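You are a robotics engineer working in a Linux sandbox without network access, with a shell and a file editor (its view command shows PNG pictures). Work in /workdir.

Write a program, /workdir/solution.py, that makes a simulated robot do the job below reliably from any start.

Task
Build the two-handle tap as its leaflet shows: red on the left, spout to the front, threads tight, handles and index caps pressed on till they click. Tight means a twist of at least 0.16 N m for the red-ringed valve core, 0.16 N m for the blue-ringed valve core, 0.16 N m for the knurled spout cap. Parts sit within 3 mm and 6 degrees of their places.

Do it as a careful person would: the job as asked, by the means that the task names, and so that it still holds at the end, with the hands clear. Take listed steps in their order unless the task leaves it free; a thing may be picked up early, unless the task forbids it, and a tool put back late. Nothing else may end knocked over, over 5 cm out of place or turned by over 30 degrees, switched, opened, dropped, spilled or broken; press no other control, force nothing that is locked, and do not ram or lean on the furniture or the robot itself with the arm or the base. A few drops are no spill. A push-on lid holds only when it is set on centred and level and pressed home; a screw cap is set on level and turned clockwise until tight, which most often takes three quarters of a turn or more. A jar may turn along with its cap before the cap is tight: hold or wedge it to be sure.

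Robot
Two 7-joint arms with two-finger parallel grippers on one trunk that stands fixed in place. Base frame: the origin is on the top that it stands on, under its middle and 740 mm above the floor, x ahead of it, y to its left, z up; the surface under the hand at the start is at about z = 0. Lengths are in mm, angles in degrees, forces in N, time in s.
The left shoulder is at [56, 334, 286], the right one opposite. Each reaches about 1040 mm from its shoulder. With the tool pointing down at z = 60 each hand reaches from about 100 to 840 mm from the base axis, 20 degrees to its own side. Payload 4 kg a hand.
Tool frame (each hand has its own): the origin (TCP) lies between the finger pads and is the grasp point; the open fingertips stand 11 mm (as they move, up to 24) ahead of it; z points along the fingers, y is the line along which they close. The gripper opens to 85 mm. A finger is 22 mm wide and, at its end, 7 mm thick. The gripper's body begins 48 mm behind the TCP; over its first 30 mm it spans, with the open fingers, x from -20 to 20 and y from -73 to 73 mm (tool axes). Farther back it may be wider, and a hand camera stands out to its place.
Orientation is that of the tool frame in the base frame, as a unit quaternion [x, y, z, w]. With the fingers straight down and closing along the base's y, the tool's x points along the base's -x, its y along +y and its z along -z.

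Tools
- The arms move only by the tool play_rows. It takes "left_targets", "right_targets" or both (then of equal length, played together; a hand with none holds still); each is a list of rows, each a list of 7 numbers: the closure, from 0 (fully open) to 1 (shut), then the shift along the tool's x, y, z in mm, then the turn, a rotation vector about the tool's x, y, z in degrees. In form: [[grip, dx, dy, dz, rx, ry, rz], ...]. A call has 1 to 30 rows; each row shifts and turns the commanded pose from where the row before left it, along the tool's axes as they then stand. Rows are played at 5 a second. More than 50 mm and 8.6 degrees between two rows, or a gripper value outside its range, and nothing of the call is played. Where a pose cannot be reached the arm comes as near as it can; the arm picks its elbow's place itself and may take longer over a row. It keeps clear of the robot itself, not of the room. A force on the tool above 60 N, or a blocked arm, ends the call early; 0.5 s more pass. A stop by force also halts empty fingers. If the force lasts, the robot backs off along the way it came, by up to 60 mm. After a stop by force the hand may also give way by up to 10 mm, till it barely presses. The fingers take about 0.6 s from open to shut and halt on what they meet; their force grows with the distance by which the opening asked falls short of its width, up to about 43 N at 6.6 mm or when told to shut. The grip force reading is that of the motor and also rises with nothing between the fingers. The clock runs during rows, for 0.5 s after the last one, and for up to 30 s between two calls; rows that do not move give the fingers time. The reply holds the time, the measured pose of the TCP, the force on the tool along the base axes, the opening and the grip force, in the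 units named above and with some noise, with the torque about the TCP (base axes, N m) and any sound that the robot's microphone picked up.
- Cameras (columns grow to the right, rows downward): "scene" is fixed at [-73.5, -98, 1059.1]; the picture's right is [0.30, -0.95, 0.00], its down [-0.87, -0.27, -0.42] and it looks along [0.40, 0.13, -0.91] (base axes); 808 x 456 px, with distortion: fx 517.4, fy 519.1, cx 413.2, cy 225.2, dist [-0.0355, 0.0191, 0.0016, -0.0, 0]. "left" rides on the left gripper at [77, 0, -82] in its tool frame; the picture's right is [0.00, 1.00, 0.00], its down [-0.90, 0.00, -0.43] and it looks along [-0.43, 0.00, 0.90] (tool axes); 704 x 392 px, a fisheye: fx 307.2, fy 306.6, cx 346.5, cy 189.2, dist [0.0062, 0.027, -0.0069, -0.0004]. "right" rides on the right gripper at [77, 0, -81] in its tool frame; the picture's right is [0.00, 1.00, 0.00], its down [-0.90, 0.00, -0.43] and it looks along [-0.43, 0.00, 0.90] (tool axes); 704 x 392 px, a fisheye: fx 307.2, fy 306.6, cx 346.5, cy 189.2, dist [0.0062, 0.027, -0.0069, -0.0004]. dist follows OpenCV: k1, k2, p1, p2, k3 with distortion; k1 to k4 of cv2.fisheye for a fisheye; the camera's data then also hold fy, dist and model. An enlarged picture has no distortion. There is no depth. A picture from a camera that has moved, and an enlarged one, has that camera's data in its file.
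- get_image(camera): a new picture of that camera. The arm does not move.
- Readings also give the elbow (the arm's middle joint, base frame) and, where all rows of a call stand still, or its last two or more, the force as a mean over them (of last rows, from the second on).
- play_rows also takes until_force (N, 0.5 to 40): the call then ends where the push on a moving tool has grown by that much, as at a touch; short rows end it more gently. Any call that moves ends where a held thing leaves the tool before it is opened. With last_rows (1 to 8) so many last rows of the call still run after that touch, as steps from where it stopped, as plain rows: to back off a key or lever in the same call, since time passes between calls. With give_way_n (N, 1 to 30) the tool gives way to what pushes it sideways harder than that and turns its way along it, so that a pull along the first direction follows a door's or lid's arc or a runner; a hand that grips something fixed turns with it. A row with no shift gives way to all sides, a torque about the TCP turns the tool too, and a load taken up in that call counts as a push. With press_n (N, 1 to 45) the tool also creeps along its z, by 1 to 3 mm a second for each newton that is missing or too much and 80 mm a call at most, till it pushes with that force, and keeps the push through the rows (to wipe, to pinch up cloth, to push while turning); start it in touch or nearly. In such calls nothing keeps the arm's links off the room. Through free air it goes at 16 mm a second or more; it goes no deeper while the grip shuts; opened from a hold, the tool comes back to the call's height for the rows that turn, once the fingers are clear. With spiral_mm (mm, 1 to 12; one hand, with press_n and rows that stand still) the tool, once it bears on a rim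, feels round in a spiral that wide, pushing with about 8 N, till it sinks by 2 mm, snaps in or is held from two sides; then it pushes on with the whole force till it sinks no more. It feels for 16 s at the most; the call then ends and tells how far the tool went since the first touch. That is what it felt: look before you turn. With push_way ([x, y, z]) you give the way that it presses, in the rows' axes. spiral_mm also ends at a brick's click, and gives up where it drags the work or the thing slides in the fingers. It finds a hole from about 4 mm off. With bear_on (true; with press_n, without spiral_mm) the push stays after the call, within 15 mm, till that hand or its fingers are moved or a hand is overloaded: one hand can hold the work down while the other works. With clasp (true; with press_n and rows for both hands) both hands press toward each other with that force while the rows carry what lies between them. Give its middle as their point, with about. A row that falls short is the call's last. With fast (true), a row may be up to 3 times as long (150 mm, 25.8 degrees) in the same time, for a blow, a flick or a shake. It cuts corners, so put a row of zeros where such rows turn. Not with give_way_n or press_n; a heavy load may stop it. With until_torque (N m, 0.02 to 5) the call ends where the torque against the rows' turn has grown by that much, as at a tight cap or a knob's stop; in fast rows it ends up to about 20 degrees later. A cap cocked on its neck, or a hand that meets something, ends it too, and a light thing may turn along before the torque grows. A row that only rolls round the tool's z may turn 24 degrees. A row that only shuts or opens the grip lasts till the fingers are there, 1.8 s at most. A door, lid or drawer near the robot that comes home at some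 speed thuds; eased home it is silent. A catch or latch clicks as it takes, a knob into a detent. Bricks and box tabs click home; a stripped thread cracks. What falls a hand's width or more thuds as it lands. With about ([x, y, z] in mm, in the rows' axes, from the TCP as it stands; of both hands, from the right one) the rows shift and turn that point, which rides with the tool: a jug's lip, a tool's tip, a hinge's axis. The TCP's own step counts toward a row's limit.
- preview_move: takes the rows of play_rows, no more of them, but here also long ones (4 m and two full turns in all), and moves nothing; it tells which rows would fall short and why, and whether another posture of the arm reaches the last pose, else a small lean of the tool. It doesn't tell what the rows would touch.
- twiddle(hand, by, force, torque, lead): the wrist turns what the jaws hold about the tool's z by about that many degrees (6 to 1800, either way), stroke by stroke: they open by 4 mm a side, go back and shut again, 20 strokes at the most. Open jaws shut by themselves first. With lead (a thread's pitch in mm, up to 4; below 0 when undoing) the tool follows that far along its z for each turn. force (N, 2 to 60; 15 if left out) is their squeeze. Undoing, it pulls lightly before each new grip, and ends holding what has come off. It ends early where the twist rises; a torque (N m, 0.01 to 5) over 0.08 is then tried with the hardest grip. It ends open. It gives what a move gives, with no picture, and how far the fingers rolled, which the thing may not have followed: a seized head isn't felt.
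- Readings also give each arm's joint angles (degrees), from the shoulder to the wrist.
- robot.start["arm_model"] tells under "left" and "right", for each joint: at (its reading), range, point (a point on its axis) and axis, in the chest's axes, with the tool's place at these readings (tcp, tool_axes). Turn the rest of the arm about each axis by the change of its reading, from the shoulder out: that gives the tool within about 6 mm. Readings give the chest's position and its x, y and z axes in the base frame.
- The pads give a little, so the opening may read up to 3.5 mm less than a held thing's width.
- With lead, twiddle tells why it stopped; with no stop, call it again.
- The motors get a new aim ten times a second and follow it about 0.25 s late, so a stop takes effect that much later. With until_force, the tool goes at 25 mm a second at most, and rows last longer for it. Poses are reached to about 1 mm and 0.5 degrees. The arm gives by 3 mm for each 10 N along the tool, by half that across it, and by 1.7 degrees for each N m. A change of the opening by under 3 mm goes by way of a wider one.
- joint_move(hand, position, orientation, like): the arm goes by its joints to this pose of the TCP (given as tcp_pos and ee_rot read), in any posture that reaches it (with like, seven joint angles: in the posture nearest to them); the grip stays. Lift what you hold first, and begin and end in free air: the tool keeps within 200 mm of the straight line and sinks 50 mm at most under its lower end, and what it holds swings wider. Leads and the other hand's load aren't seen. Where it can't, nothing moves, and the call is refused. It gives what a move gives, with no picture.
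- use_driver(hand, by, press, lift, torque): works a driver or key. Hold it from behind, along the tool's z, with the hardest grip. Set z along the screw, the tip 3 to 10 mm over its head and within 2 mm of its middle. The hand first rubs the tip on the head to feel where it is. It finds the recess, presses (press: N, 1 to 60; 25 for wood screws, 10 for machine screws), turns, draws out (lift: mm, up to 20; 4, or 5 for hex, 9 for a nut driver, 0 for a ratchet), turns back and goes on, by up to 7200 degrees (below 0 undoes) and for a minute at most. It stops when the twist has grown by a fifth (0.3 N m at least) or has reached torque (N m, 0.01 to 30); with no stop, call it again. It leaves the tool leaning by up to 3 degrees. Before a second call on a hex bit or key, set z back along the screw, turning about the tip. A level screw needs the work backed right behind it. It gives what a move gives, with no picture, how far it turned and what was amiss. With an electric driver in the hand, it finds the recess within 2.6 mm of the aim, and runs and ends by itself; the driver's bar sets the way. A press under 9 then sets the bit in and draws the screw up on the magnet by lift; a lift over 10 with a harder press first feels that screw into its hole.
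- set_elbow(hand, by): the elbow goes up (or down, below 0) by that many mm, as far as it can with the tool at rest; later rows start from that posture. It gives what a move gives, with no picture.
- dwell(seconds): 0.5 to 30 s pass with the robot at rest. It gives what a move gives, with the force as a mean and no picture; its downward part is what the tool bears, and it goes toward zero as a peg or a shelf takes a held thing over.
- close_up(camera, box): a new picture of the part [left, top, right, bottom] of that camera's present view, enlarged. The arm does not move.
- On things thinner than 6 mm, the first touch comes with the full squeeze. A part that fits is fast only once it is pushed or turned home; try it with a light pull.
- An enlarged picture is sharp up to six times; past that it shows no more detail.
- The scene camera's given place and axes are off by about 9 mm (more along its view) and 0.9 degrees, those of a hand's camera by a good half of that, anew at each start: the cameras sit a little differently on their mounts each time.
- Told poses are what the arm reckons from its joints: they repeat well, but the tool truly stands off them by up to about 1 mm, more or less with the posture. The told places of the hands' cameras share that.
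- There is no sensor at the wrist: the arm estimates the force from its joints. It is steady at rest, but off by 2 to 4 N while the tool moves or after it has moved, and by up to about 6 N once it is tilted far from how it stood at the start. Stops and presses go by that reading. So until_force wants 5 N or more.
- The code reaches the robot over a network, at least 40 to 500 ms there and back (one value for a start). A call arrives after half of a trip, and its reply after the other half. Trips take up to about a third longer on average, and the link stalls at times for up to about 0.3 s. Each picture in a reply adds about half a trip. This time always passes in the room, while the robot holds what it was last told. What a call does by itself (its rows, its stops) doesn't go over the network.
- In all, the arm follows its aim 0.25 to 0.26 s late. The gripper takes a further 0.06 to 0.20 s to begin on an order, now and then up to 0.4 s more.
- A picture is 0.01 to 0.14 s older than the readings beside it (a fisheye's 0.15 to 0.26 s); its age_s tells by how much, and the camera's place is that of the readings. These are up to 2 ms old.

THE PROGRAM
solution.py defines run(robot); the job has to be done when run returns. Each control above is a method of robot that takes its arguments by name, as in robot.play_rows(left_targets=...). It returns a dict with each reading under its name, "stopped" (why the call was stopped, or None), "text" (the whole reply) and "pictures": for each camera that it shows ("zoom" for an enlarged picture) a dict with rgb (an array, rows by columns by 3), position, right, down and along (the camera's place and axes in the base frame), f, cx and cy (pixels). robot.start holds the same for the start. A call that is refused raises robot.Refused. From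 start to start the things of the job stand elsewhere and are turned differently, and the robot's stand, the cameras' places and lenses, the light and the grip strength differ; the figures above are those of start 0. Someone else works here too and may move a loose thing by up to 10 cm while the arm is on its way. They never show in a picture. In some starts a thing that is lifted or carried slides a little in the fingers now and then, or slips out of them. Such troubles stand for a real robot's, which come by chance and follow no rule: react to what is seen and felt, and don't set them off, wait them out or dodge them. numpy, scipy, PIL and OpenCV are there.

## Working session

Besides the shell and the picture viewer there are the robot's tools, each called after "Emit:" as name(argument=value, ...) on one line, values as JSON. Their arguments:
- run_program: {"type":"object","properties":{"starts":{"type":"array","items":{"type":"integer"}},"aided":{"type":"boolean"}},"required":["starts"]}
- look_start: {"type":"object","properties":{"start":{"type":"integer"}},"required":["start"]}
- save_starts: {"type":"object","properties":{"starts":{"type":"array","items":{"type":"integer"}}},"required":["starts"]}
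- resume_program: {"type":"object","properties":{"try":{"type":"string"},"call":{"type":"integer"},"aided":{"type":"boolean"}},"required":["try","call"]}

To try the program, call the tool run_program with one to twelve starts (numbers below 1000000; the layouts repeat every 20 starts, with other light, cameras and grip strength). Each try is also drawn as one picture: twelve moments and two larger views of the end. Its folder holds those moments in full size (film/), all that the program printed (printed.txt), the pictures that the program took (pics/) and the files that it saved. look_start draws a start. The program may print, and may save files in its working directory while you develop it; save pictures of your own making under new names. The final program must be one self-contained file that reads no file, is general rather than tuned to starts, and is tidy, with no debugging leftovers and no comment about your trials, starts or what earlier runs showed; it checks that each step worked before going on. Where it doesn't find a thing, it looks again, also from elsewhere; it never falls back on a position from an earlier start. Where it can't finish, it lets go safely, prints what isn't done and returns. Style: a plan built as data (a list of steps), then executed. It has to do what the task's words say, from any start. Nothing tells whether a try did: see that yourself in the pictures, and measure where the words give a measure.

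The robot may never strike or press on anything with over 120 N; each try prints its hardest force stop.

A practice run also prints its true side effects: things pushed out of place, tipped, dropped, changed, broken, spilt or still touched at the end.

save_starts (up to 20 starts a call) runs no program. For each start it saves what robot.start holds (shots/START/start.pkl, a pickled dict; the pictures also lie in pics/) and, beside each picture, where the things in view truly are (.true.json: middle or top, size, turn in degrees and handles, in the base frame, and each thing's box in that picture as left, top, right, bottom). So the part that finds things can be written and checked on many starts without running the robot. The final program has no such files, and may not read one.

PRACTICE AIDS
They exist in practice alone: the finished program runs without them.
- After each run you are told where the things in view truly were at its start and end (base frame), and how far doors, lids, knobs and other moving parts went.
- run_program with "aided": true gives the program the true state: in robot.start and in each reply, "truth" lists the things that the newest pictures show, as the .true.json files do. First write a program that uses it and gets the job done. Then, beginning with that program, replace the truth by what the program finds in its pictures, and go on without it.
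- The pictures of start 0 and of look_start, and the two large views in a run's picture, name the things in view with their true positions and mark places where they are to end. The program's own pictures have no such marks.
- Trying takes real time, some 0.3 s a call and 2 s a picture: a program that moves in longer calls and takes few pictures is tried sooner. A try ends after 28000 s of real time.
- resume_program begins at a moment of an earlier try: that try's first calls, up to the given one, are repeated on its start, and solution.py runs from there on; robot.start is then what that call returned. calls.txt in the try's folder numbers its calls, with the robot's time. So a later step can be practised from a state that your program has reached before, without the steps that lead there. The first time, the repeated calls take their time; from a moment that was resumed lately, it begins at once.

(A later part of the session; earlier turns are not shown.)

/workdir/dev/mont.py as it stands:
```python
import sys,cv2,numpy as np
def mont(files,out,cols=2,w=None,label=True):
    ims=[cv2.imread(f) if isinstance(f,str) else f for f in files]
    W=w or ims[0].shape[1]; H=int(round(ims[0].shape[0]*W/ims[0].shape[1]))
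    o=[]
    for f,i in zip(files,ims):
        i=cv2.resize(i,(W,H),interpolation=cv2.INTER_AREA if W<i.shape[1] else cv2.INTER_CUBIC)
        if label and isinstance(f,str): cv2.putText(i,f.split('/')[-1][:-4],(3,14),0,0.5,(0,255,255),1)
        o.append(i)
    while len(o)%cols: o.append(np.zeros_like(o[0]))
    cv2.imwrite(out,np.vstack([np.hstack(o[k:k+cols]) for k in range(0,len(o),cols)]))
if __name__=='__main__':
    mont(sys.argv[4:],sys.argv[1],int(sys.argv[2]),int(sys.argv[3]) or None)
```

```bash
cd /workdir && cat src/50_kin.py src/55_clear.py src/60_hand.py src/70_bench.py
```

```text
# ---------------------------------------------------------------- the arm's joints

class Chain:
    """A 7-joint arm as shoulder, elbow and wrist, taken from the robot's arm model."""

    def __init__(self, model, chest):
        points = np.array([*model["point"], model["tcp"]], float) + chest
        axes = np.array([*model["axis"], *model["tool_axes"]], float)
        for i, reading in enumerate(model["at"]):
            back = spin(-reading * unit(axes[i]))
            points[i + 1:] = (points[i + 1:] - points[i]) @ back.T + points[i]
            axes[i + 1:] = axes[i + 1:] @ back.T
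        self.signs = np.sign(axes[:7].sum(axis=1))
        self.tool = np.round(axes[7:].T)
        self.shoulder = at(points[0], points[1, 2])
        self.upper, self.fore, self.hand = np.diff(points[[1, 3, 5, 7], 2])
        self.limits = np.array(model["range"], float)

    def forward(self, joints):
        """Elbow, wrist, TCP and tool axes for rows of joint angles."""
        q = np.moveaxis(np.asarray(joints) * self.signs, -1, 0)
        axes = turn("z", q[0]) @ turn("y", q[1])
        elbow = self.shoulder + self.upper * axes[..., 2]
        axes = axes @ turn("z", q[2]) @ turn("y", q[3])
        wrist = elbow + self.fore * axes[..., 2]
        axes = axes @ turn("z", q[4]) @ turn("y", q[5]) @ turn("z", q[6]) @ self.tool
        return elbow, wrist, wrist + self.hand * axes[..., 2], axes

    def inverse(self, tcp, axes, swivel=0.0):
        """Joint angles for poses, the elbow swung by swivel from its highest place.

        Also gives how many degrees the joints stay from their ends (below 0: out of reach).
        """
        span = tcp - self.hand * axes[..., 2] - self.shoulder
        length = np.linalg.norm(span, axis=-1)
        along = unit(span)
        side = unit(np.cross(UP, along))
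        swing = np.radians(np.asarray(swivel, float))[..., None]
        out = np.cross(along, side) * np.cos(swing) + side * np.sin(swing)
        foot = (length ** 2 + self.upper ** 2 - self.fore ** 2) / (2 * length)
        rise = np.sqrt(np.maximum(self.upper ** 2 - foot ** 2, 0))
        elbow = along * foot[..., None] + out * rise[..., None]

        def aim(frame, v, near):
            v = np.einsum("...ji,...j->...i", frame, v)
            about = bearing(v)
            bend = np.degrees(np.arctan2(np.hypot(v[..., 0], v[..., 1]), v[..., 2]))
            flip = np.abs(wrap(about - near)) > 120
            about, bend = np.where(flip, wrap(about + 180), about), np.where(flip, -bend, bend)
            return about, bend, frame @ turn("z", about) @ turn("y", bend)

        q1, q2, frame = aim(np.eye(3), elbow, bearing(span))
        q3, q4, frame = aim(frame, span - elbow, 0)
        q5, q6, frame = aim(frame, axes[..., 2], 0)
        q7 = bearing(np.einsum("...ji,...j->...i", frame, (axes @ self.tool.T)[..., 0]))
        joints = np.stack(np.broadcast_arrays(q1, q2, q3, q4, q5, q6, q7), -1) * self.signs
        spare = np.minimum(joints - self.limits[:, 0], self.limits[:, 1] - joints).min(axis=-1)
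        return joints, np.minimum(spare, (self.upper + self.fore - length) / 2)


# ---------------------------------------------------------------- keeping clear

def tip_reach(opening):
    """How far the fingertips stand ahead of the TCP."""
    return float(np.interp(opening, (0, 10, 30, 47, 65, 85), (24, 24.3, 23.6, 21.6, 17.8, 11.1)))


def hand_balls(opening):
    """Balls (x, y, z, radius) that fill the hand, in the tool's frame."""
    y, tip = opening / 2, tip_reach(opening)
    finger = [(x, y + 3.5, tip - 4, 4.2) for x in (-7.5, 0, 7.5)]
    finger += [(x, y + 7, tip - back, 7.5) for x in (-4.5, 4.5) for back in (12, 23, 34)]
    finger += [(0, y + 9, tip - 49, 16)]
    finger += [tuple(b) for b in np.linspace((0, y + 23, tip - 51, 13), (0, 59, -78, 16), 3)]
    body = [(0, side, -68, 23) for side in (-20, 20)] + [(-41, 0, -90, 17), (-41, 0, -110, 17)]
    body += [(0, 0, z, 43) for z in (-120, -155, -190, -225, -260)] + [(0, 0, -310, 66)]
    body += [(80, 0, -96, 24)] + [(52, side, -152, 25) for side in (-27, 0, 27)]
    return np.array(finger + [(x, -y, z, r) for x, y, z, r in finger] + body, float)


def part_balls(kind):
    """Balls that fill a part, about its foot, with its yaw along x."""
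    shape = kind.shape
    balls = [(*(shape.radius - 6) * heading(a)[:2], z, 6)
             for a in range(0, 360, 60) for z in (6, max(6, shape.height - 6))]
    if kind is SPOUT:
        balls += [(x, 0, z, 12) for x, z in SPOUT_TUBE]
    if shape is HANDLE:
        balls += [(*23 * heading(a)[:2], 15, 7) for a in range(0, 360, 90)]
    return np.array(balls, float)


def moved(balls, place, axes):
    """Balls given in a frame, for one or many poses of that frame."""
    centres = np.asarray(place)[..., None, :] + balls[:, :3] @ np.swapaxes(axes, -1, -2)
    return np.concatenate([centres, np.broadcast_to(balls[:, 3:], centres.shape[:-1] + (1,))], -1)


def link_balls(start, end, shares, radius):
    """Balls along a link, for one or many of its poses."""
    shares = np.array(shares)[:, None]
    centres = start[..., None, :] * (1 - shares) + end[..., None, :] * shares
    return np.concatenate([centres, np.full(centres.shape[:-1] + (1,), float(radius))], -1)


def block(xy, bottom, top, rounding, half=(0, 0), yaw=0.0):
    """An upright box with rounded sides; with no half sizes, a cylinder."""
    return (xy[0], xy[1], (bottom + top) / 2, *half, (top - bottom) / 2, rounding, yaw)


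def ball_blocks(balls):
    return [block(b, b[2] - b[3], b[2] + b[3], b[3]) for b in balls]


def part_blocks(part):
    shape, foot = part.kind.shape, part.foot
    blocks = [block(foot, foot[2], foot[2] + shape.height, shape.radius)]
    if shape is CORE:
        blocks = [block(foot, foot[2], foot[2] + z, r) for r, z in ((15.5, 24), (8, 31), (4, 45))]
    return blocks + ball_blocks(moved(part_balls(part.kind)[12:], foot, turn("z", part.yaw)))


def board_blocks(board):
    blocks = [block(board.middle, 0, BOARD_TOP, 1, (50, 125), board.yaw),
              block(board.middle, 0, 7, 1, (13, 145), board.yaw),
              block(board.middle, 0, 43, 20, (11, 85), board.yaw)]
    blocks += [block(board.middle, 0, z, r) for r, z in ((17, 52), (10, 104.5), (6, POST.height))]
    return blocks + [block(board.place(s), 0, CUP.height, CUP.radius) for s in (HOT, COLD)]


TRUNK_BLOCKS = [block((0, 0), 0, 42, 51), block((0, 0), 0, 68, 44), block((0, 0), 0, 100, 32),
                block((-22, 0), 95, 125, 2, (86, 25))]
TRUNK_BLOCKS += [block((24 - 0.21 * z, 0), z - 30, z + 30, 24) for z in range(150, 800, 60)]


def gaps_to_blocks(balls, blocks):
    """The least gap between each set of balls and the blocks."""
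    flat = balls.reshape(-1, 4)
    gaps = np.full(len(flat), 100.0)
    for x, y, z, half_x, half_y, half_z, rounding, yaw in blocks:
        reach = np.hypot(half_x, half_y) + rounding + 30 + flat[:, 3]
        near = np.flatnonzero((abs(flat[:, 0] - x) < reach) & (abs(flat[:, 1] - y) < reach))
        out = np.abs((flat[near, :3] - (x, y, z)) @ turn("z", yaw)) - (half_x, half_y, half_z)
        side = np.linalg.norm(np.maximum(out[:, :2], 0), axis=1) - rounding
        gap = (np.hypot(np.maximum(side, 0), np.maximum(out[:, 2], 0))
               + np.minimum(np.maximum(side, out[:, 2]), 0))
        gaps[near] = np.minimum(gaps[near], gap - flat[near, 3])
    return np.minimum(gaps.reshape(balls.shape[:-1]).min(axis=-1), 30)


def gaps_to_room(balls, room):
    """The least gap between each set of balls and the walls or the leaning leaflet."""
    local = (balls[..., :3] - room.leaflet) @ turn("z", room.leaflet_yaw)
    sheet = np.maximum(0.485 * local[..., 2] - 0.874 * local[..., 0],
                       np.maximum(abs(local[..., 1]) - 211, local[..., 2] - 267))
    walls = (room.high - balls[..., :2]).min(axis=-1)
    return (np.minimum(sheet - 3, walls - 2) - balls[..., 3]).min(axis=-1)


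# ---------------------------------------------------------------- one arm with its hand

class Hand:
    """Moves one arm, keeps track of its commanded pose and looks through its camera."""

    def __init__(self, robot, side):
        start = robot.start
        self.robot, self.side = robot, side
        self.chain = Chain(start["arm_model"][side], start["chest position"])
        self.outward = np.sign(self.chain.shoulder[1])
        self.swivel = 0.0
        self.mount, self.drift = np.zeros(6), np.zeros(3)
        self.board = None
        self.load = None
        self.heard = ""
        self.take(start)
        self.aim_here()
        self.gap = min(self.opening, 85.0)
        self.lens = start["pictures"][side]
        camera = View(self.lens)
        self.camera_place = (camera.origin - self.place) @ self.axes
        self.camera_axes = self.axes.T @ camera.axes

    def take(self, reply):
        self.place = np.array(reply[f"{self.side}_tcp_pos"], float)
        self.axes = Rotation.from_quat(reply[f"{self.side}_ee_rot"]).as_matrix()
        self.joints = np.array(reply[f"{self.side}_joint angles"], float)
        self.force = np.array(reply[f"{self.side}_contact_force"], float)
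        self.opening = reply[f"{self.side}_opening"]
        self.heard += reply["text"]
        return reply

    def aim_here(self):
        self.aim, self.aim_axes = self.place.copy(), self.axes.copy()

    def call(self, control, **arguments):
        try:
            return getattr(self.robot, control)(**arguments)
        except self.robot.Refused as refusal:
            raise Trouble(f"{control} was refused: {refusal}") from None

    def play(self, steps, **options):
        """Plays rows (shift and turn) with the present grip; gives why they stopped, if they did."""
        rows = [[1 - self.gap / 85, *map(float, step)] for step in steps]
        reply = self.take(self.call("play_rows", **{f"{self.side}_targets": rows}, **options))
        for step in np.array(steps, float):
            self.aim = self.aim + self.aim_axes @ step[:3]
            self.aim_axes = self.aim_axes @ spin(step[3:])
        stopped = reply["stopped"]
        if stopped and "row's line" in stopped:
            line = unit(self.aim_axes @ np.array(steps[-1][:3], float))
            self.aim = self.aim + line * ((self.place - self.aim) @ line)
        elif stopped or "press_n" in options:
            self.aim_here()
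        return stopped

    def slide(self, place, axes=None, pace=20.0, **options):
        """Goes along a straight line, pace mm a row; gives why it stopped, if it did."""
        axes = self.aim_axes if axes is None else axes
        way = place - self.aim
        twist = Rotation.from_matrix(self.aim_axes.T @ axes).as_rotvec(degrees=True)
        count = int(np.ceil(max(np.linalg.norm(way) / pace, np.linalg.norm(twist) / 6, 1)))
        steps = [[*(way / count) @ self.aim_axes @ spin(twist * k / count), *twist / count]
                 for k in range(count)]
        for first in range(0, count, 30):
            stopped = self.play(steps[first:first + 30], **options)
            if stopped:
                return stopped
        return None

    def go(self, place, axes=None, pace=20.0, **options):
        """Like slide, but anything short of arriving is a trouble."""
        stopped = self.slide(place, axes, pace, **options)
        if not stopped and np.linalg.norm(self.place - place) > 2.5:
            self.aim = self.place.copy()
            stopped = self.slide(place, axes, pace, **options)
        if stopped or np.linalg.norm(self.place - place) > 4:
            raise Trouble(f"the {self.side} hand did not arrive: {stopped or 'out of reach'}")

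    def swing(self, joints, splits=2):
        """Goes by the joints to a posture; in shorter legs if the robot finds no way in one."""
        _, _, place, axes = self.chain.forward(joints)
        try:
            reply = self.take(self.call(
                "joint_move", hand=self.side, position=place.tolist(), like=joints.tolist(),
                orientation=Rotation.from_matrix(axes).as_quat().tolist()))
        except Trouble:
            if not splits:
                raise
            self.swing((self.joints + joints) / 2, splits - 1)
            return self.swing(joints, splits - 1)
        self.aim, self.aim_axes = place, axes
        if reply["stopped"]:
            self.aim_here()
            raise Trouble(f"the {self.side} hand did not arrive: {reply['stopped']}")

    def arm_balls(self):
        """Balls that fill the arm as it stands."""
        elbow, wrist, tcp, _ = self.chain.forward(self.joints)
        links = ((self.chain.shoulder, elbow, 1), (elbow, wrist, 1), (wrist, tcp, 0.6))
        return np.vstack([link_balls(a, b, np.linspace(0, end, 7), 48) for a, b, end in links])

    def set_gap(self, gap):
        self.gap = float(np.clip(gap, 0, 85))
        return self.play([np.zeros(6)])

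    def lens_view(self):
        """The camera where it now stands, with no new picture."""
        right, down, along = (self.axes @ self.camera_axes).T
        return View({**self.lens, "position": self.place + self.axes @ self.camera_place,
                     "right": right, "down": down, "along": along}, self.mount)

    def look(self, point, radius):
        """An enlarged view of what lies within radius of a point."""
        box = box_about(self.lens_view(), point, radius)
        picture = self.call("close_up", camera=self.side, box=box)["pictures"]["zoom"]
        told = View(picture, drift=self.drift)
        self.axes = told.axes @ self.camera_axes.T
        self.place = told.origin - self.axes @ self.camera_place
        return View(picture, self.mount, self.drift)


def box_about(view, point, radius):
    """A square of the view's picture that holds what lies within radius of a point."""
    if not view.shows(point):
        raise Trouble("the camera does not see that place")
    half = np.clip(view.focal[0] * np.arctan(radius / np.linalg.norm(point - view.origin)),
                   40, view.size.min() / 2)
    middle = np.clip(view.project(point), half, view.size - half)
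    return [int(v) for v in (*(middle - half), *(middle + half))]


@dataclass
class Stance:
    """A pose of a hand with the swing of its elbow."""
    hand: Hand
    place: np.ndarray
    axes: np.ndarray
    swivel: float = 0.0
    cost: float = 0.0

    def raised_to(self, z):
        return replace(self, place=at(self.place, max(z, self.place[2])))

    def solve(self):
        return self.hand.chain.inverse(self.place, self.axes, self.swivel)


def stance_by_base(hand, reach, inward, z, pitch=0.0):
    """A stance ahead of the hand's own base, turned inward by an angle."""
    yaw = -hand.outward * inward
    return Stance(hand, at(hand.chain.shoulder + reach * heading(yaw), z), hand_axes(yaw, pitch))


@dataclass
class Load:
    """A held part, with its foot and axes in the tool's frame."""
    part: Part
    foot: np.ndarray
    axes: np.ndarray

    def balls(self):
        return moved(part_balls(self.part.kind), self.foot, self.axes)


# ---------------------------------------------------------------- moving over the table

NO_BALLS = np.zeros((0, 4))
CRUISE = 140.0      # with the TCP this high, hand and load pass over every loose part
ROOMY = 12.0        # a gap that is wide enough to swing through without care
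JOINT_SWEEP = np.array([1, 1, 1, 1, 0.5, 0.5, 0.2])


class Bench:
    """What is known of the table, and the moves of the two hands over it."""

    def __init__(self, robot, kinds):
        self.hands = [Hand(robot, side) for side in ("left", "right")]
        self.wanted = list(kinds)
        self.room = self.board = None
        self.loose, self.fitted, self.mistaken, self.failed = [], [], [], []

    def other(self, hand):
        return self.hands[hand is self.hands[0]]

    def blocks(self, skip=None):
        parts = [part for part in self.loose + self.fitted if part is not skip]
        return board_blocks(self.board) + [b for part in parts for b in part_blocks(part)]

    def robot_blocks(self):
        return TRUNK_BLOCKS + [block(hand.chain.shoulder, 0, 335, 50) for hand in self.hands]

    def clearance(self, hand, joints, gap, carried=NO_BALLS, skip=None):
        """How far an arm stays from everything, for rows of joint angles."""
        elbow, wrist, tcp, axes = hand.chain.forward(joints)
        other = self.other(hand)
        gripper = moved(np.vstack([hand_balls(gap), carried]), tcp, axes)
        upper = link_balls(hand.chain.shoulder + 0 * elbow, elbow, (0.25, 0.5, 0.75, 1), 46)
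        lower = np.concatenate([gripper, link_balls(elbow, wrist, (0, 0.33, 0.66), 48)], -2)
        robot = (self.robot_blocks() + ball_blocks(other.arm_balls() + [0, 0, 0, 15])
                 + [block(other.place, other.place[2] - 30, 1200, 110)])
        between = gripper[..., :, None, :3] - upper[..., None, :, :3]
        own = (np.linalg.norm(between, axis=-1).min(axis=-1) - gripper[..., 3] - 46).min(axis=-1)
        large = np.minimum.reduce([own, gaps_to_room(lower, self.room), gaps_to_blocks(lower, robot)])
        table = (gripper[..., 2] - gripper[..., 3] + 10 * (gripper[..., 3] < 10)).min(axis=-1)
        return np.minimum.reduce([large - 6, table, gaps_to_blocks(gripper, self.blocks(skip))])

    def best_stance(self, hand, places, axes, gap, costs=0.0, top=CRUISE, skip=None):
        """Of some poses, the best one that the hand can come down to from a height."""
        costs = costs + np.zeros(len(places))
        for failed in self.failed:
            costs += 40 * ((failed.hand is hand) & (np.linalg.norm(places - failed.place, axis=1) < 20)
                           & ((axes * failed.axes).sum(axis=(1, 2)) > 2.8))
        ways = places[:, None] + np.maximum(top - places[:, 2:], 0)[:, None] * np.outer(
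            (0, 0.1, 0.22, 0.4, 0.7, 1), UP)
        best = None
        for swivel in (0, 20, -20, 40, -40):
            toll = costs + 0.5 * abs(swivel)
            joints, spare = hand.chain.inverse(ways, axes[:, None], swivel)
            smooth = np.abs(np.diff(joints, axis=1)).max(axis=(1, 2)) < 30
            able = np.flatnonzero((spare.min(axis=1) > 3) & smooth
                                  & (toll < (best.cost if best else np.inf)))
            if not len(able):
                continue
            room = self.clearance(hand, joints[able], gap, skip=skip).min(axis=1)
            wrist = joints[able, 0, 6]
            cost = (toll[able] + 3 * np.maximum(8 - room, 0) + np.where(room < 1, np.inf, 0)
                    + 0.01 * np.abs(wrist - hand.joints[6]) + (wrist / 100) ** 4)
            if cost.min() < (best.cost if best else np.inf):
                k = able[cost.argmin()]
                best = Stance(hand, places[k], axes[k], swivel, cost.min())
        return best

    def route(self, goal):
        """Joint angles through which an arm swings clear of everything to a stance."""
        hand = goal.hand
        carried = hand.load.balls() if hand.load else NO_BALLS
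        ends = [hand.joints, goal.solve()[0]]

        def room(a, b):
            way = np.linspace(a, b, 2 + int(np.abs((b - a) * JOINT_SWEEP).max() / 1.5))
            return self.clearance(hand, way, hand.opening, carried).min()

        tightest = min(room(end, end) for end in ends) - 1
        if room(*ends) >= min(ROOMY, tightest):
            return []
        here = Stance(hand, hand.place, hand.axes, hand.swivel)
        raised = [end.raised_to(z).solve() for end in (here, goal) for z in (180, 240, 330)
                  if end.place[2] < z - 5]
        nodes = ends + [joints for joints, spare in raised if spare > 2]
        nodes += [np.append(stance_by_base(hand, *hub).solve()[0][:6], end[6]) for end in ends
                  for hub in ((380, 45, 260), (350, 25, 420))]
        weights = np.zeros((len(nodes), len(nodes)))
        for i, j in combinations(range(len(nodes)), 2):
            gap = room(nodes[i], nodes[j])
            weights[i, j] = (gap >= min(1, tightest)) * (
                20 + np.abs(nodes[i] - nodes[j]).max() + 20 * max(ROOMY - gap, 0))
        _, onward = dijkstra(weights, directed=False, indices=1, return_predecessors=True)
        if onward[0] < 0:
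            raise Trouble(f"the {hand.side} hand has no clear way")
        way = [onward[0]]
        while way[-1] != 1:
            way.append(onward[way[-1]])
        return [nodes[k] for k in way[:-1]]

    def swing(self, goal):
        """Takes a hand to a stance on a clear way."""
        for joints in self.route(goal):
            goal.hand.swing(joints)
        goal.hand.swing(goal.solve()[0])
        goal.hand.swivel = goal.swivel

    def park(self, hand):
        rest = stance_by_base(hand, 445, 12, 650, -30)
        if np.linalg.norm(hand.place - rest.place) > 20:
            self.swing(rest)

    def travel(self, goal):
        """Parks the other hand, then takes this one to a stance."""
        self.park(self.other(goal.hand))
        self.swing(goal)
```

```bash
cd /workdir && cat src/75_seek.py src/80_pick.py dev/t_second.py dev/log.py dev/fake.py dev/sets.py dev/build.sh
```

```text
# ---------------------------------------------------------------- looking for the parts

# Stances (reach, inward, height, pitch), each with the spots (ahead, outward) seen from it.
SURVEY = (((350, 13, 520, -15), ((480, 390), (380, 70))),
          ((335, 20, 420, 4), ((170, 400), (130, 130))))
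SECOND_SURVEY = (((400, 30, 430, -12), ((500, 260), (330, -60))),
                 ((300, 2, 400, 0), ((250, 430), (120, 200))))


def in_the_open(bench, hand_body, view, parts):
    """Those of the parts seen in a view that stand free on the table with nothing before them."""
    if not parts:
        return []
    feet = np.array([part.foot for part in parts])
    tops = feet + [[0, 0, part.kind.shape.height] for part in parts]
    rays, to_hand = unit(tops - view.origin), hand_body[:, :3] - view.origin
    along = rays @ to_hand.T
    beside = np.sqrt(np.maximum((to_hand ** 2).sum(axis=1) - along ** 2, 0))
    covered = ((along > 30) & (beside < hand_body[:, 3] + 2)).any(axis=1)
    sight = np.concatenate([link_balls(tops, tops - 400 * rays, np.linspace(0, 1, 41), 3),
                            link_balls(feet, tops, (0.5,), 8)], axis=1)
    gaps = np.minimum(gaps_to_room(sight, bench.room),
                      gaps_to_blocks(sight, board_blocks(bench.board) + bench.robot_blocks()
                                     + [b for part in bench.fitted for b in part_blocks(part)]))
    free = ~covered & (gaps > 0) & (feet[:, :2] > bench.room.low - 5).all(axis=1)
    return [part for part, ok in zip(parts, free) if ok]


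def overlap(a, b):
    balls = moved(part_balls(a.kind), a.foot, turn("z", a.yaw))
    return gaps_to_blocks(balls, part_blocks(b)) < -3 or apart(a.foot, b.foot) < 18


def survey(bench, stations=SURVEY):
    """Looks over the whole table with both hands; gives each picture with its hand."""
    shots = []
    for pose, spots in stations:
        for hand in bench.hands:
            stance = stance_by_base(hand, *pose)
            if bench.room:
                bench.swing(stance)
            else:
                hand.swing(stance.solve()[0])
            body = moved(hand_balls(hand.opening), hand.place, hand.axes)
            shots += [(hand, body, hand.look(at((x, hand.outward * y), 0), 245).picture)
                      for x, y in spots]
    return shots


def take_stock(bench, shots):
    """Finds the loose parts in the pictures of a survey."""
    kinds, seen = list(dict.fromkeys(bench.wanted)), []
    for hand, body, picture in shots:
        view = View(picture, hand.mount, hand.drift)
        for part in in_the_open(bench, body, view, spot_parts(view, kinds)):
            fit = fit_upright(view, part.kind.shape, part.foot, 6)
            seen.append((part.score * fit.quality + 0.25 * (part.kind.tint != "pale"), part, view))
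    missing, bench.loose = list(bench.wanted), []
    for _, part, view in sorted(seen, key=lambda sight: -sight[0]):
        wrong = any(p.kind is part.kind and apart(p.foot, part.foot) < 12 for p in bench.mistaken)
        if part.kind in missing and not wrong and not any(overlap(part, p) for p in bench.loose):
            missing.remove(part.kind)
            part.foot = fit_upright(view, part.kind.shape, part.foot, 6).foot
            bench.loose.append(part)


def calibrate(bench, hand):
    """Measures how the camera sits on the hand, and where this arm has the tap's body."""
    board, pictures, frames, offsets = bench.board, [], [], []
    ahead = bearing(board.middle - hand.chain.shoulder)
    for station, z, yaw in ((MIDDLE, 260, ahead), (MIDDLE, 170, ahead + 120 * hand.outward),
                            (HOT, 170, board.yaw), (COLD, 170, board.yaw),
                            (MIDDLE, 170, ahead - 110 * hand.outward)):
        bench.travel(Stance(hand, board.place(station, z), hand_axes(yaw)))
        hand.take(hand.call("dwell", seconds=0.5))
        place = hand.place
        pictures.append(hand.look(board.place(MIDDLE, 75), 105).picture)
        frames.extend(np.hstack([hand.axes, np.eye(3, 2)]))
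        offsets.extend(pictures[-1]["position"] - place)
        if len(pictures) == 1:
            hand.mount, board, _ = solve_mount(pictures, hand.mount, board, 30)
    for reach in (22, 3):
        hand.mount, board, worst = solve_mount(pictures, hand.mount, board, reach)
    if worst > 2:
        raise Trouble(f"the {hand.side} camera's pictures of the body disagree")
    numbers = np.linalg.lstsq(np.array(frames), np.array(offsets), rcond=None)[0]
    hand.camera_place, hand.drift = numbers[:3], at(numbers[3:], 0)
    bench.board = hand.board = Board(board.middle - hand.drift, board.yaw)


def look_closely(bench, hand, part):
    """Measures a part from where the hand is; tells whether it stands about where it was."""
    kind = part.kind
    extent = 45 * (kind is SPOUT)
    view = hand.look(part.foot + extent * heading(part.yaw) + UP * kind.shape.height / 2, 65 + extent)
    near = [p for p in spot_parts(view, [kind]) if apart(p.foot, part.foot) < 30]
    for seen in sorted(near, key=lambda p: -p.score):
        fit = fit_upright(view, kind.shape, seen.foot, 5)
        note(f"{kind.name} score {seen.score:.2f} quality {fit.quality:.2f} at {fit.foot} yaw {seen.yaw:.1f}")
        if fit.quality > 0.3:
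            part.foot = fit.foot
            describe(view, tints(view), part)
            return True
    return False


def go_to_see(bench, hand, part, yaw):
    """Takes a hand to where its camera looks down on a part, at about this yaw if it can."""
    yaws = yaw + np.arange(-180, 180, 20)
    top = part.foot + UP * part.kind.shape.height
    for back, z in ((0, CRUISE), (0, 200), (60, 240), (120, 280), (170, 330), (220, 380)):
        places, axes = at(part.foot, z) + back * heading(yaws), hand_axes(yaws)
        sight = link_balls(top + 0 * places, places + axes @ hand.camera_place,
                           np.linspace(0, 1, 30), 12)
        hidden = gaps_to_blocks(sight, bench.robot_blocks() + bench.blocks(part)) < 0
        stance = bench.best_stance(hand, places, axes, 85, 0.05 * abs(yaws - yaw) + 50 * hidden)
        if stance:
            return bench.travel(stance)
    raise Trouble(f"the {hand.side} hand cannot get a view of the {part.kind.name}")


# ---------------------------------------------------------------- picking up

def grasp_poses(part, pitch):
    """The TCP's places and the tool's axes for all grips of a part at one pitch."""
    kind, lean = part.kind, np.radians(pitch)
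    axes = hand_axes(part.yaw + np.array(kind.grips, float), pitch)
    pad = np.array([6 * np.sign(pitch), 0, tip_reach(kind.width) - 3])
    tips = max(part.foot[2] + kind.tips, 0.8 + 7 * abs(np.sin(lean)))
    return at(part.foot, tips + 3 * np.cos(lean)) - axes @ pad, axes


def choose_grasp(bench, part, hands):
    """The best stance to grip a part, upright if any is, and the opening to come down with."""
    options = []
    for pitch, spare in product((0, 15, -15, 25, -25, 35, -35, 43), part.kind.spares):
        toll = 18 - spare + 0.5 * abs(pitch) + 25 * bool(pitch)
        if any(stance.cost <= toll + 3 for stance, _ in options):
            continue
        places, axes = grasp_poses(part, pitch)
        for hand in hands:
            stretch = max(apart(part.foot, hand.chain.shoulder) - 450, 0) / 30 + 2 * (hand.place[2] > 600)
            stance = bench.best_stance(hand, places, axes, part.kind.width + spare, toll + stretch,
                                       skip=part)
            if stance:
                options.append((stance, part.kind.width + spare))
    if not options:
        raise Trouble(f"there is no room to grip the {part.kind.name}")
    return min(options, key=lambda option: option[0].cost)


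def holds(hand, kind):
    return -6 < hand.opening - kind.width < 3


def lift(hand, z=CRUISE):
    hand.go(Stance(hand, hand.aim, hand.aim_axes).raised_to(z).place)


def pick(bench, part):
    """Grips a loose part and lifts it; gives the hand that has it."""
    kind = part.kind
    grasp, gap = choose_grasp(bench, part, bench.hands)
    hand = grasp.hand
    go_to_see(bench, hand, part, bearing(grasp.axes[:, 0]))
    if not look_closely(bench, hand, part):
        bench.loose.remove(part)
        bench.mistaken.append(part)
        raise Trouble(f"the {kind.name} is not where it was")
    grasp, gap = choose_grasp(bench, part, [hand])
    note(f"grasp {hand.side} {grasp.place} yaw {bearing(grasp.axes[:, 0]):.0f} tilt {angle_between(grasp.axes[:, 2], -UP):.0f} swivel {grasp.swivel} cost {grasp.cost:.1f} gap {gap}")
    hand.set_gap(gap)
    bench.travel(grasp.raised_to(CRUISE))
    hand.go(grasp.raised_to(grasp.place[2] + kind.shape.height + 12).place)
    hand.go(grasp.place, pace=5, until_force=9)
    hand.set_gap(0)
    if not holds(hand, kind):
        raise Trouble(f"the fingers missed the {kind.name}")
    foot = (part.foot - hand.place) @ hand.axes * [1, 0, 1]
    hand.load = Load(part, foot, hand.axes.T @ turn("z", part.yaw))
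    bench.loose.remove(part)
    lift(hand)
    return hand


def look_at_load(hand):
    """Measures how the held part sits between the fingers."""
    load = hand.load
    shape = load.part.kind.shape
    middle = hand.place + hand.axes @ (load.foot + load.axes[:, 2] * shape.height / 2)
    view = hand.look(middle, 38)

    def behind_fingers(points):
        x, y, z = np.moveaxis((points - hand.place) @ hand.axes, -1, 0)
        return (abs(x) < 12) & (abs(y) > hand.opening / 2 - 1) & (z < tip_reach(hand.opening) + 1)

    def pose(n):
        return (hand.place + hand.axes @ (load.foot + n[:3]),
                hand.axes @ turn("y", n[3]) @ load.axes[:, 2])

    first = fit_upright(view, shape, pose(np.zeros(4))[0], 12, behind_fingers)
    note(f"in hand upright: {(first.foot - hand.place) @ hand.axes - load.foot} quality {first.quality:.2f}")
    fit = refine(view, shape, pose, [*(first.foot - hand.place) @ hand.axes - load.foot, 0], 3, behind_fingers)
    note(f"in hand: expected {load.foot} seen {(fit.foot - hand.place) @ hand.axes} axis {fit.axis @ hand.axes * 57.3} quality {fit.quality:.2f}")


def load_poses(hand, feet, yaws):
    """The TCP's places and the tool's axes that set the held part upright at feet and yaws."""
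    axes = turn("z", yaws) @ hand.load.axes.T
    return feet - axes @ hand.load.foot, axes


def let_go(hand, spare=10):
    hand.set_gap(hand.load.part.kind.width + spare if hand.load else hand.opening + spare)
    hand.load = None




note=log
STEPS=[(VALVE_SEAT,HOT,70,65.5,'drop'),(VALVE_SEAT,COLD,70,65.5,'drop'),(RED_CORE,HOT,70,58,'screw'),(BLUE_CORE,COLD,70,58,'screw'),
 (CHROME_SHROUD,HOT,105,44,'set'),(CHROME_SHROUD,COLD,105,44,'set'),(SLIDE_RING,MIDDLE,114.5,55,'drop'),(SPOUT,MIDDLE,114.5,57,'set'),(SPOUT_CAP,MIDDLE,114.5,105,'screw'),
 (RED_HANDLE,HOT,105,91,'press'),(BLUE_HANDLE,COLD,105,91,'press'),(RED_INDEX,HOT,115,109,'press'),(BLUE_INDEX,COLD,115,109,'press')]
def set_down(b,h):
    part=h.load.part
    spots=np.array([at(p,0) for p in product(range(160,480,20),range(-300,301,20))])
    ball=np.array([[0,0,20,70.]])
    free=gaps_to_blocks(moved(ball,spots,np.eye(3)),b.blocks()+b.robot_blocks())
    free=np.minimum(free,gaps_to_room(moved(ball,spots,np.eye(3)),b.room))
    ok=np.array([apart(s,h.chain.shoulder)>290 for s in spots])
    cost=-free+0.03*np.linalg.norm(spots-h.place,axis=1)+1000*~ok
    spot=spots[cost.argmin()]
    yaws=np.arange(0,360,15.)
    st=b.best_stance(h,*load_poses(h,spot,yaws),part.kind.width+10)
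    b.travel(st.raised_to(CRUISE))
    h.go(st.place+8*UP)
    h.slide(st.place-2*UP,pace=2,until_force=6)
    part.foot=at(h.place+h.axes@h.load.foot,0);part.yaw=bearing((h.axes@h.load.axes)[:,0])
    let_go(h);lift(h);b.loose.append(part)
def run(robot):
    robot=Logged(robot)
    try: main(robot)
    except Exception as e:
        import traceback;log(traceback.format_exc());print(repr(e)[:150])
def main(robot):
    b=Bench(robot,[s[0] for s in STEPS]);robot.bench=b
    shots=survey(b)
    V=[View(p) for *_,p in shots]
    sc,b.board=max(map(spot_board,V),key=lambda x:x[0]);b.room=spot_room(V);log(sc,b.board,b.room)
    for h in b.hands:
        calibrate(b,h);log(h.mount,h.board)
    import pickle;pickle.dump({h.side:(h.mount,h.drift,h.board.middle,h.board.yaw,h.camera_place,h.camera_axes) for h in b.hands},open('cal.pkl','wb'))
    take_stock(b,shots)
    for p in b.loose: log(p.kind.name,p.foot,round(p.yaw),round(p.score,2))
    for kind,station,entry,home,how in STEPS:
      for attempt in range(4):
       try:
        log('=====',kind.name,attempt,time.process_time())
        for S in (SURVEY,SECOND_SURVEY):
            if not any(p.kind is kind for p in b.loose):
                for h in b.hands: h.set_gap(85);b.park(h)
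                take_stock(b,survey(b,S))
                for p in b.loose: log(p.kind.name,p.foot,round(p.yaw),round(p.score,2))
        part=min((p for p in b.loose if p.kind is kind),key=lambda p:apart(p.foot,b.board.place(station)))
        h=pick(b,part)
        if angle_between(h.axes[:,2],-UP)>5:
            set_down(b,h);h=pick(b,part)
        yaws=h.board.yaw+(np.array([180.]) if kind is SPOUT else np.arange(0,360,90.) if kind.shape is HANDLE else np.arange(0,360,15.))
        st=b.best_stance(h,*load_poses(h,h.board.place(station,home),yaws),kind.width+10,top=180)
        zt=lambda z: st.place+(z-home)*UP
        b.travel(st.raised_to(max(180,zt(entry+30)[2])))
        if not holds(h,kind): raise Trouble('lost')
        look_at_load(h)
        h.go(zt(entry+4))
        stop=h.slide(zt(home-(0 if how=='drop' else 3)),pace=3,until_force=8)
        z=h.place[2]-st.place[2]+home
        log('   foot z',z)
        if z>home+(7.5 if how=='screw' else 4):
            h.play([np.zeros(6)]*3,press_n=10,spiral_mm=5);log('   foot z',h.place[2]-st.place[2]+home)
            stop=h.slide(at(h.place,zt(home-(0 if how=='drop' else 3))[2]),pace=3,until_force=8);log('   foot z',h.place[2]-st.place[2]+home)
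        if how=='screw':
            for k in range(3):
                r=h.take(h.call('twiddle',hand=h.side,by=1500,force=25,torque=0.3,lead=1.5));h.aim_here();h.gap=h.opening
                if r['stopped'] or 'tight' in r['text']: break
        if how=='press':
            h.play([np.zeros(6)]*8,press_n=30)
            log('   foot z',h.place[2]-st.place[2]+home)
        let_go(h)
        lift(h,190);h.set_gap(85)
        b.fitted.append(Part(kind,h.board.place(station,home),yaws[0]));b.wanted.remove(kind)
        h.look(h.board.place(station,home+kind.shape.height/2),40);robot.tr(kind.name,h.place)
        break
       except Trouble as e:
        log('!!!!! TROUBLE',e)
        for h in b.hands:
            if h.load and holds(h,kind): raise
            h.load=None
            if h.place[2]<135: h.set_gap(max(h.opening,kind.width)+8);lift(h)
      else: raise Trouble('gave up')
    for h in b.hands: b.park(h)
import time, re, json
TRUTHS=open('truths.txt','w')
LOG=open('log.txt','w')
np.set_printoptions(suppress=True,linewidth=200,precision=1)
def log(*a):
    print(*a,file=LOG,flush=True)
def short(v): return ','.join(f'{x:.1f}'.rstrip('0').rstrip('.').replace('-0','0') if abs(x)<0.05 else f'{x:.1f}' for x in v)
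class Logged:
    def __init__(s,robot):
        s.r=robot;s.start=robot.start;s.Refused=robot.Refused;s.n=0;s.truth=robot.start.get('truth');s.pics=0;s.known=[dict(t) for t in s.truth or []];s.bench=None;s.rel=None
    def tr(s,name,near):
        T=[t for t in (s.truth or []) if t['name']==name]
        if T:
            t=min(T,key=lambda t:apart(t['centre'],near));log('   TRUTH',t['name'],t['centre'],'yaw',t['yaw'],'tilt',t['tilt'])
    def watch(s,r):
        held=[h for h in (s.bench.hands if s.bench else []) if h.load]
        h=held[0] if held else None
        if not h: s.rel=None
        T=list(s.truth or [])
        if h:
            R=Rotation.from_quat(r[h.side+'_ee_rot']).as_matrix();P=np.array(r[h.side+'_tcp_pos'])
            mine=[t for t in T if t['name']==h.load.part.kind.name and np.linalg.norm(t['centre']-P)<(95 if 'swivel' in t['name'] else 42)]
            if mine and h.gap<1:
                t=min(mine,key=lambda t:np.linalg.norm(t['centre']-P));rel=(t['centre']-P)@R
                tilt=t['tilt']-angle_between((R@h.load.axes)[:,2],UP)
                if s.rel is None or np.abs(rel-s.rel[:3]).max()>1.9 or abs(tilt-s.rel[3])>3: log('   HELD' if s.rel is None else '   SLID',t['name'],rel,'tilt %.0f'%tilt,'exp',h.load.foot+h.load.axes[:,2]*h.load.part.kind.shape.height/2);s.rel=np.append(rel,tilt)
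        for t in T:
            if h and t['name']==h.load.part.kind.name or t['centre'][2]>45: continue
            if not any(k['name']==t['name'] and np.linalg.norm(np.subtract(k['centre'],t['centre']))<3 and abs(k['tilt']-t['tilt'])<6 for k in s.known):
                old=[k for k in s.known if k['name']==t['name']]
                if len(old)>=(2 if t['name'] in('valve seat','chrome shroud') else 1): log('   MOVED',t['name'],'->',t['centre'],'yaw',t['yaw'],'tilt',t['tilt'])
                s.known.append(dict(t))
    def __getattr__(s,name):
        def f(**k):
            s.n+=1
            h=k.get('hand') or k.get('camera') or ('left' if 'left_targets' in k else 'right')
            d=[(f'{len(b)}x[{short(b[-1][:4])}]' if a.endswith('targets') else f'{a}={b}') for a,b in k.items() if a not in('orientation','hand','like','position','camera','box')]
            try: r=getattr(s.r,name)(**k)
            except s.Refused as e: s.n-=1;log('  #',name,h,k,'REFUSED',e);raise
            s.truth=r.get('truth')
            extra=[l for l in r['text'].split('\n') if not re.match(r'(left|right)(_| joints)|chest|t:|.*times; it has|taken',l)]
            extra=[re.sub(r'; the commanded pose now lies.*| \((left|right) hand\)','',e).replace('the force on the tool changed by as much as was asked','TOUCH') for e in extra]
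            st=f"t{r['t']:.0f} p[{short(r[h+'_tcp_pos'])}] F[{short(r[h+'_contact_force'])}] T{r[h+'_wrist_torque'][2]} o{r[h+'_opening']}" if 't' in r and h+'_tcp_pos' in r else ''
            if name=='joint_move': st+=f" q{np.round(r[h+'_joint angles']).astype(int).tolist()}".replace(', ',',')
            if name=='close_up': st+=f'pic{s.pics}';print(json.dumps([s.pics,h,s.truth]),file=TRUTHS,flush=True);s.pics+=1
            log('  #%d'%s.n,{'play_rows':'rows','joint_move':'jm','close_up':'cu'}.get(name,name),h[0],*d,'>',st,*extra)
            if 'left_tcp_pos' in r: s.last=r
            s.watch(s.last)
            return r
        return f
import sys; sys.path.insert(0,'/workdir/dev')
from prof import *
import lib
lib.note=lambda *a:None
KINDS=[VALVE_SEAT,VALVE_SEAT,RED_CORE,BLUE_CORE,CHROME_SHROUD,CHROME_SHROUD,SLIDE_RING,SPOUT,SPOUT_CAP,RED_HANDLE,BLUE_HANDLE,RED_INDEX,BLUE_INDEX]
class FakeRobot:
    class Refused(Exception): pass
    def __init__(s,start): s.start=pickle.load(open(f'/workdir/shots/{start%40}/start.pkl','rb'))
def true_parts(s):
    out=[]
    for t in truth(s):
        k=[k for k in KINDS if k.name==t['name']]
        if not k: continue
        k=k[0];c=np.array(t['centre'],float);yaw=t['yaw']
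        if k is SPOUT: yaw-=90;c=c-60*heading(yaw)
        out.append((k,at(c,7 if k is SLIDE_RING else 0),turn("z",yaw+(90 if k is SLIDE_RING else 0))))
    return out
def replay(run):
    """bench with calibration and first survey's shots"""
    s=int(run.split('start')[1]);b=Bench(FakeRobot(s),KINDS)
    f=f'/workdir/runs/{run}/cal.pkl'
    if os.path.exists(f):
        cal=pickle.load(open(f,'rb'))
        for h in b.hands:
            h.mount,h.drift,m,y,h.camera_place,h.camera_axes=cal[h.side];h.board=Board(m,y)
    shots=[shot(b,run,i,b.hands[(i//2)%2]) for i in range(8)]
    V=[View(p) for *_,p in shots]
    b.board=b.hands[1].board or max(map(spot_board,V),key=lambda x:x[0])[1]
    f=f'/workdir/runs/{run}/room.pkl'
    if not os.path.exists(f): pickle.dump(vars(spot_room(V)),open(f,'wb'))
    b.room=Room(**pickle.load(open(f,'rb')))
    return b,shots,s
def shot(b,run,i,h):
    p=load(zooms(run)[i]).picture;p['rgb']=np.ascontiguousarray(p['rgb'])
    told=View(p,drift=h.drift);h.axes=told.axes@h.camera_axes.T;h.place=told.origin-h.axes@h.camera_place
    return (h,moved(hand_balls(85),h.place,h.axes),p)
"""collect (kind, view, foot, axes, hidden, what) from t_first/t_second logs"""
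import sys,re; sys.path.insert(0,'/workdir/dev')
from fake import *
def nums(s): return np.array([float(x) for x in re.findall(r'-?\d+\.?\d*',s)])
def fingers(place,axes,opening):
    def f(points):
        x, y, z = np.moveaxis((points - place) @ axes, -1, 0)
        return (abs(x) < 12) & (abs(y) > opening / 2 - 1) & (abs(y)<opening/2+15) & (z < tip_reach(opening) + 1)
    return f
def collect(run):
    b,_,s=replay(run);out=[]
    for l in open(f'/workdir/runs/{run}/log.txt'):
        if l.startswith('====='): kind=[k for k in KINDS if k.name in l][0]
        m=re.search(r' o(\d+\.\d)',l)
        if m: op=float(m[1])
        m=re.match(r'  #\d+ cu (\w) > pic(\d+)',l)
        if m: h=b.hands[m[1]=='r'];i=int(m[2]);last=l
        def view():
            p=shot(b,run,i,h)[2];return View(p,h.mount,h.drift)
        m=re.search(r'quality [\d.]+ at (\[.*\]) yaw (.*)',l)
        if m: yaw=float(m[2]);out.append((kind,view(),nums(m[1]),turn('z',yaw),None,'table',None))
        m=re.match(r'grasp .* yaw (-?\d+) tilt (\d+)',l)
        if m: gy=float(m[1]);tilt=float(m[2])
        m=re.match(r'in hand: expected (\[.*?\])',l)
        if m and not tilt:
            v=view();out.append((kind,v,h.place+h.axes@nums(m[1]),h.axes@hand_axes(gy).T@turn('z',yaw),fingers(h.place,h.axes,op),'hand',h.axes.copy()))
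    return out
#!/bin/bash
# build.sh [dev script]  -> solution.py ; always dev/lib.py
cd /workdir; cat src/*.py > dev/lib.py
if [ "$1" = "lib" ]; then exit 0; fi
cat src/*.py $@ > solution.py
```

```bash
cd /workdir && ls runs && awk '/===== red-ringed valve core/,/===== blue-ringed valve core/' runs/014_start22/log.txt | cut -c1-330 | head -40; cat dev/prof.py | head -30; cat dev/util.py
```

```text
002_start0
003_start0
004_start0
004_start20
006_start1
006_start12
006_start19
007_start0
008_start0
009_start0
009_start19
010_start11
010_start12
010_start13
010_start14
010_start19
010_start2
010_start4
011_start0
012_start0
013_start0
014_start21
014_start22
014_start23
014_start25
014_start26
014_start27
015_start0
016_start0
===== red-ringed valve core 0 21.01384742
  #77 jm r > t157 p[226.4,14.8,139.8] F[-0.3,-1.0,-0.7] T0.02 o85.2 q[62,23,-2,113,2,45,39]
  #78 cu r > pic24
red-ringed valve core score 0.99 quality 0.66 at [227.5  14.8   0. ] yaw 0.0
grasp right [227.5  14.8  35.5] yaw 105 tilt 0 swivel 0 cost 0.0 gap 48.5
  #79 rows r 1x[0.4,0,0,0] > t159 p[226.9,14.5,140.1] F[0.2,-0.8,-0.8] T-0.01 o49.2
  #80 jm r > t160 p[228.2,15.1,139.7] F[-0.7,0,-0.5] T-0.01 o49.2 q[62,23,-2,112,2,45,39]
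  #81 rows r 3x[0.4,0,0,15.7] > t161 p[227.4,14.8,92.3] F[-0.8,-1.1,-1.3] T-0.03 o49.2
  #82 rows r 12x[0.4,0,0,4.8] until_force=9 > t164 p[227.6,14.3,35.1] F[0.5,-0.1,0.1] T-0.03 o49.2
  #83 rows r 1x[1.0,0,0,0] > t166 p[227.8,14.7,35.4] F[0.3,-0.7,-0.2] T-0.09 o30.5
  #84 rows r 6x[1.0,0,0,-17.4] > t168 p[227.4,14.4,139.6] F[0,-0.5,-1.8] T-0.13 o30.5
   HELD red-ringed valve core [ 0.5  0.7 12.6] tilt 0 exp [ 0.2  0.1 12.6]
  #85 jm r > t170 p[354.6,-28.1,180.2] F[-1.1,1.1,-1.6] T-0.12 o30.5 q[44,23,-2,102,1,54,44]
  #86 cu r > pic25
in hand upright: [ 0.4 -0.  -0. ] quality 0.64
in hand: expected [ 0.2 -0.  35.4] seen [-0.8 -0.1 35.6] axis [  1.5   0.1 -57.3] quality 0.70
  #87 rows r 4x[1.0,0,0,17.7] > t171 p[354.7,-28.4,108.9] F[-1.1,-0.7,-0.5] T-0.04 o30.5
  #88 rows r 7x[1.0,0,0,2.7] until_force=8 > t173 p[354.7,-28.3,98.3] F[-0.7,-1.0,0.1] T-0.06 o30.5 stopped in row 7: TOUCH
   foot z 62.90083772275371
  #89 twiddle r by=1500 force=25 torque=0.3 lead=1.5 > t239 p[354.7,-28.0,95.2] F[-0.9,-1.2,-0.9] T0.02 o45.1 fingers rolled: 980.0 strokes: 6
  #90 twiddle r by=1500 force=25 torque=0.3 lead=1.5 > t265 p[355.2,-28.0,95.0] F[-0.5,-1.4,0.6] T-0.03 o45.1 fingers rolled: 95.0 strokes: 3 stopped: the twist at the wrist rose to the torque asked for
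  #91 rows r 1x[0.5,0,0,0] > t267 p[355.2,-28.0,95.0] F[-0.4,-1.4,0.4] T-0.02 o40.1
  #92 rows r 5x[0.5,0,0,-19.0] > t269 p[355.0,-29.0,190.4] F[0.6,-0.7,-0.8] T-0.05 o40.1
  #93 rows r 1x[0,0,0,0] > t270 p[355.3,-28.9,190.0] F[0.5,-0.7,-0.5] T0.02 o85.2
  #94 cu r > pic26
   TRUTH red-ringed valve core [355.0, -28.0, 81.0] yaw 141.0 tilt 0
===== blue-ringed valve core 0 21.412162428
import sys; sys.path.insert(0,'/workdir/dev')
from util import *
from scipy.optimize import minimize
def zooms(d): return sorted(glob.glob(f'/workdir/runs/{d}/pics/*zoom.png'))
def calib(d,first):
    P=[load(f).picture for f in zooms(d)[first:first+5]]
    for p in P: p['rgb']=np.ascontiguousarray(p['rgb'])
    V=[load(f) for f in zooms(d)[:4]]
    b=max(map(spot_board,V),key=lambda x:x[0])[1];m=np.zeros(6)
    for n,reach in ((1,30),(5,22),(5,3)): m,b,w=solve_mount(P[:n],m,b,reach)
    return m,b,w
def energy(v):
    im=cv2.GaussianBlur(v.rgb.astype(np.float32),(0,0),1.0)
    gx,gy=(cv2.Sobel(im,-1,d,1-d,scale=.125) for d in(1,0))
    def E(foot,r,z,a=np.arange(0,360,3)):
        r=np.atleast_1d(r)[:,None,None];z=np.atleast_1d(z)[:,None,None]
        p=v.project(foot+r*heading(a)+z*UP);t=unit(v.project(foot+r*heading(a+.5)+z*UP)-p)
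        X,Y=sample(gx,p),sample(gy,p)
        n=((X*t[...,1:]-Y*t[...,:1])**2).sum(-1);tt=((X*t[...,:1]+Y*t[...,1:])**2).sum(-1)
        return (np.sqrt(np.sqrt(n))-np.sqrt(np.sqrt(tt))).mean(-1)
    return E
def profile(v,foot,r,z,n=7):
    E=energy(v)
    best=max(((E(foot+[dx,dy,0],[rr],[z])[0],dx,dy,rr) for dx in np.arange(-3,3.1,.4) for dy in np.arange(-3,3.1,.4) for rr in r+np.arange(-.9,1,.3)))
    o=minimize(lambda q:-E(foot+[q[0],q[1],0],[q[2]],[z])[0],best[1:],method='Nelder-Mead',options=dict(initial_simplex=np.array(best[1:])+np.vstack([np.zeros(3),.2*np.eye(3)]))).x
    foot=foot+[o[0],o[1],0]
    R,Z=np.meshgrid(np.arange(2,24,.1),np.arange(-1,z+2,.25))
    S=np.concatenate([E(foot,a,b) for a,b in zip(R,Z)]).reshape(R.shape)
    pk=np.argwhere(S==ndimage.maximum_filter(S,7));pk=sorted(pk,key=lambda k:-S[tuple(k)])[:n]
    return foot,[(round(float(R[tuple(k)]),1),round(float(Z[tuple(k)]),2),round(float(S[tuple(k)]),1)) for k in pk]
import sys,json,glob,pickle,os
sys.path.insert(0,'/workdir/dev')
from lib import *
from mont import mont
np.set_printoptions(suppress=True,linewidth=200,precision=2)
def load(f,mount=None):
    f=f[:-4] if f.endswith('.png') else f
    d=json.load(open(f+'.json'));d['rgb']=cv2.imread(f+'.png')[...,::-1]
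    return View(d,mount)
def truth(s):
    seen={}
    for k in (s%20,s%20+20):
      for c in ['scene','left','right']:
        for t in json.load(open(f'/workdir/shots/{k}/pics/000_{c}.true.json'))['things']:
            if not any(n==t['name'] and np.hypot(c[0]-t['centre'][0],c[1]-t['centre'][1])<5 for n,c in seen):
                seen[(t['name'],tuple(t['centre']))]=t
    return list(seen.values())
def ortho(v,z=0,x=(800,-200),y=(650,-650),res=2):
    X,Y=np.meshgrid(np.arange(x[0],x[1],-res),np.arange(y[0],y[1],-res),indexing='ij')
    return sample(v.rgb,v.project(np.stack([X,Y,X*0+z],-1)))[...,::-1].copy()
```

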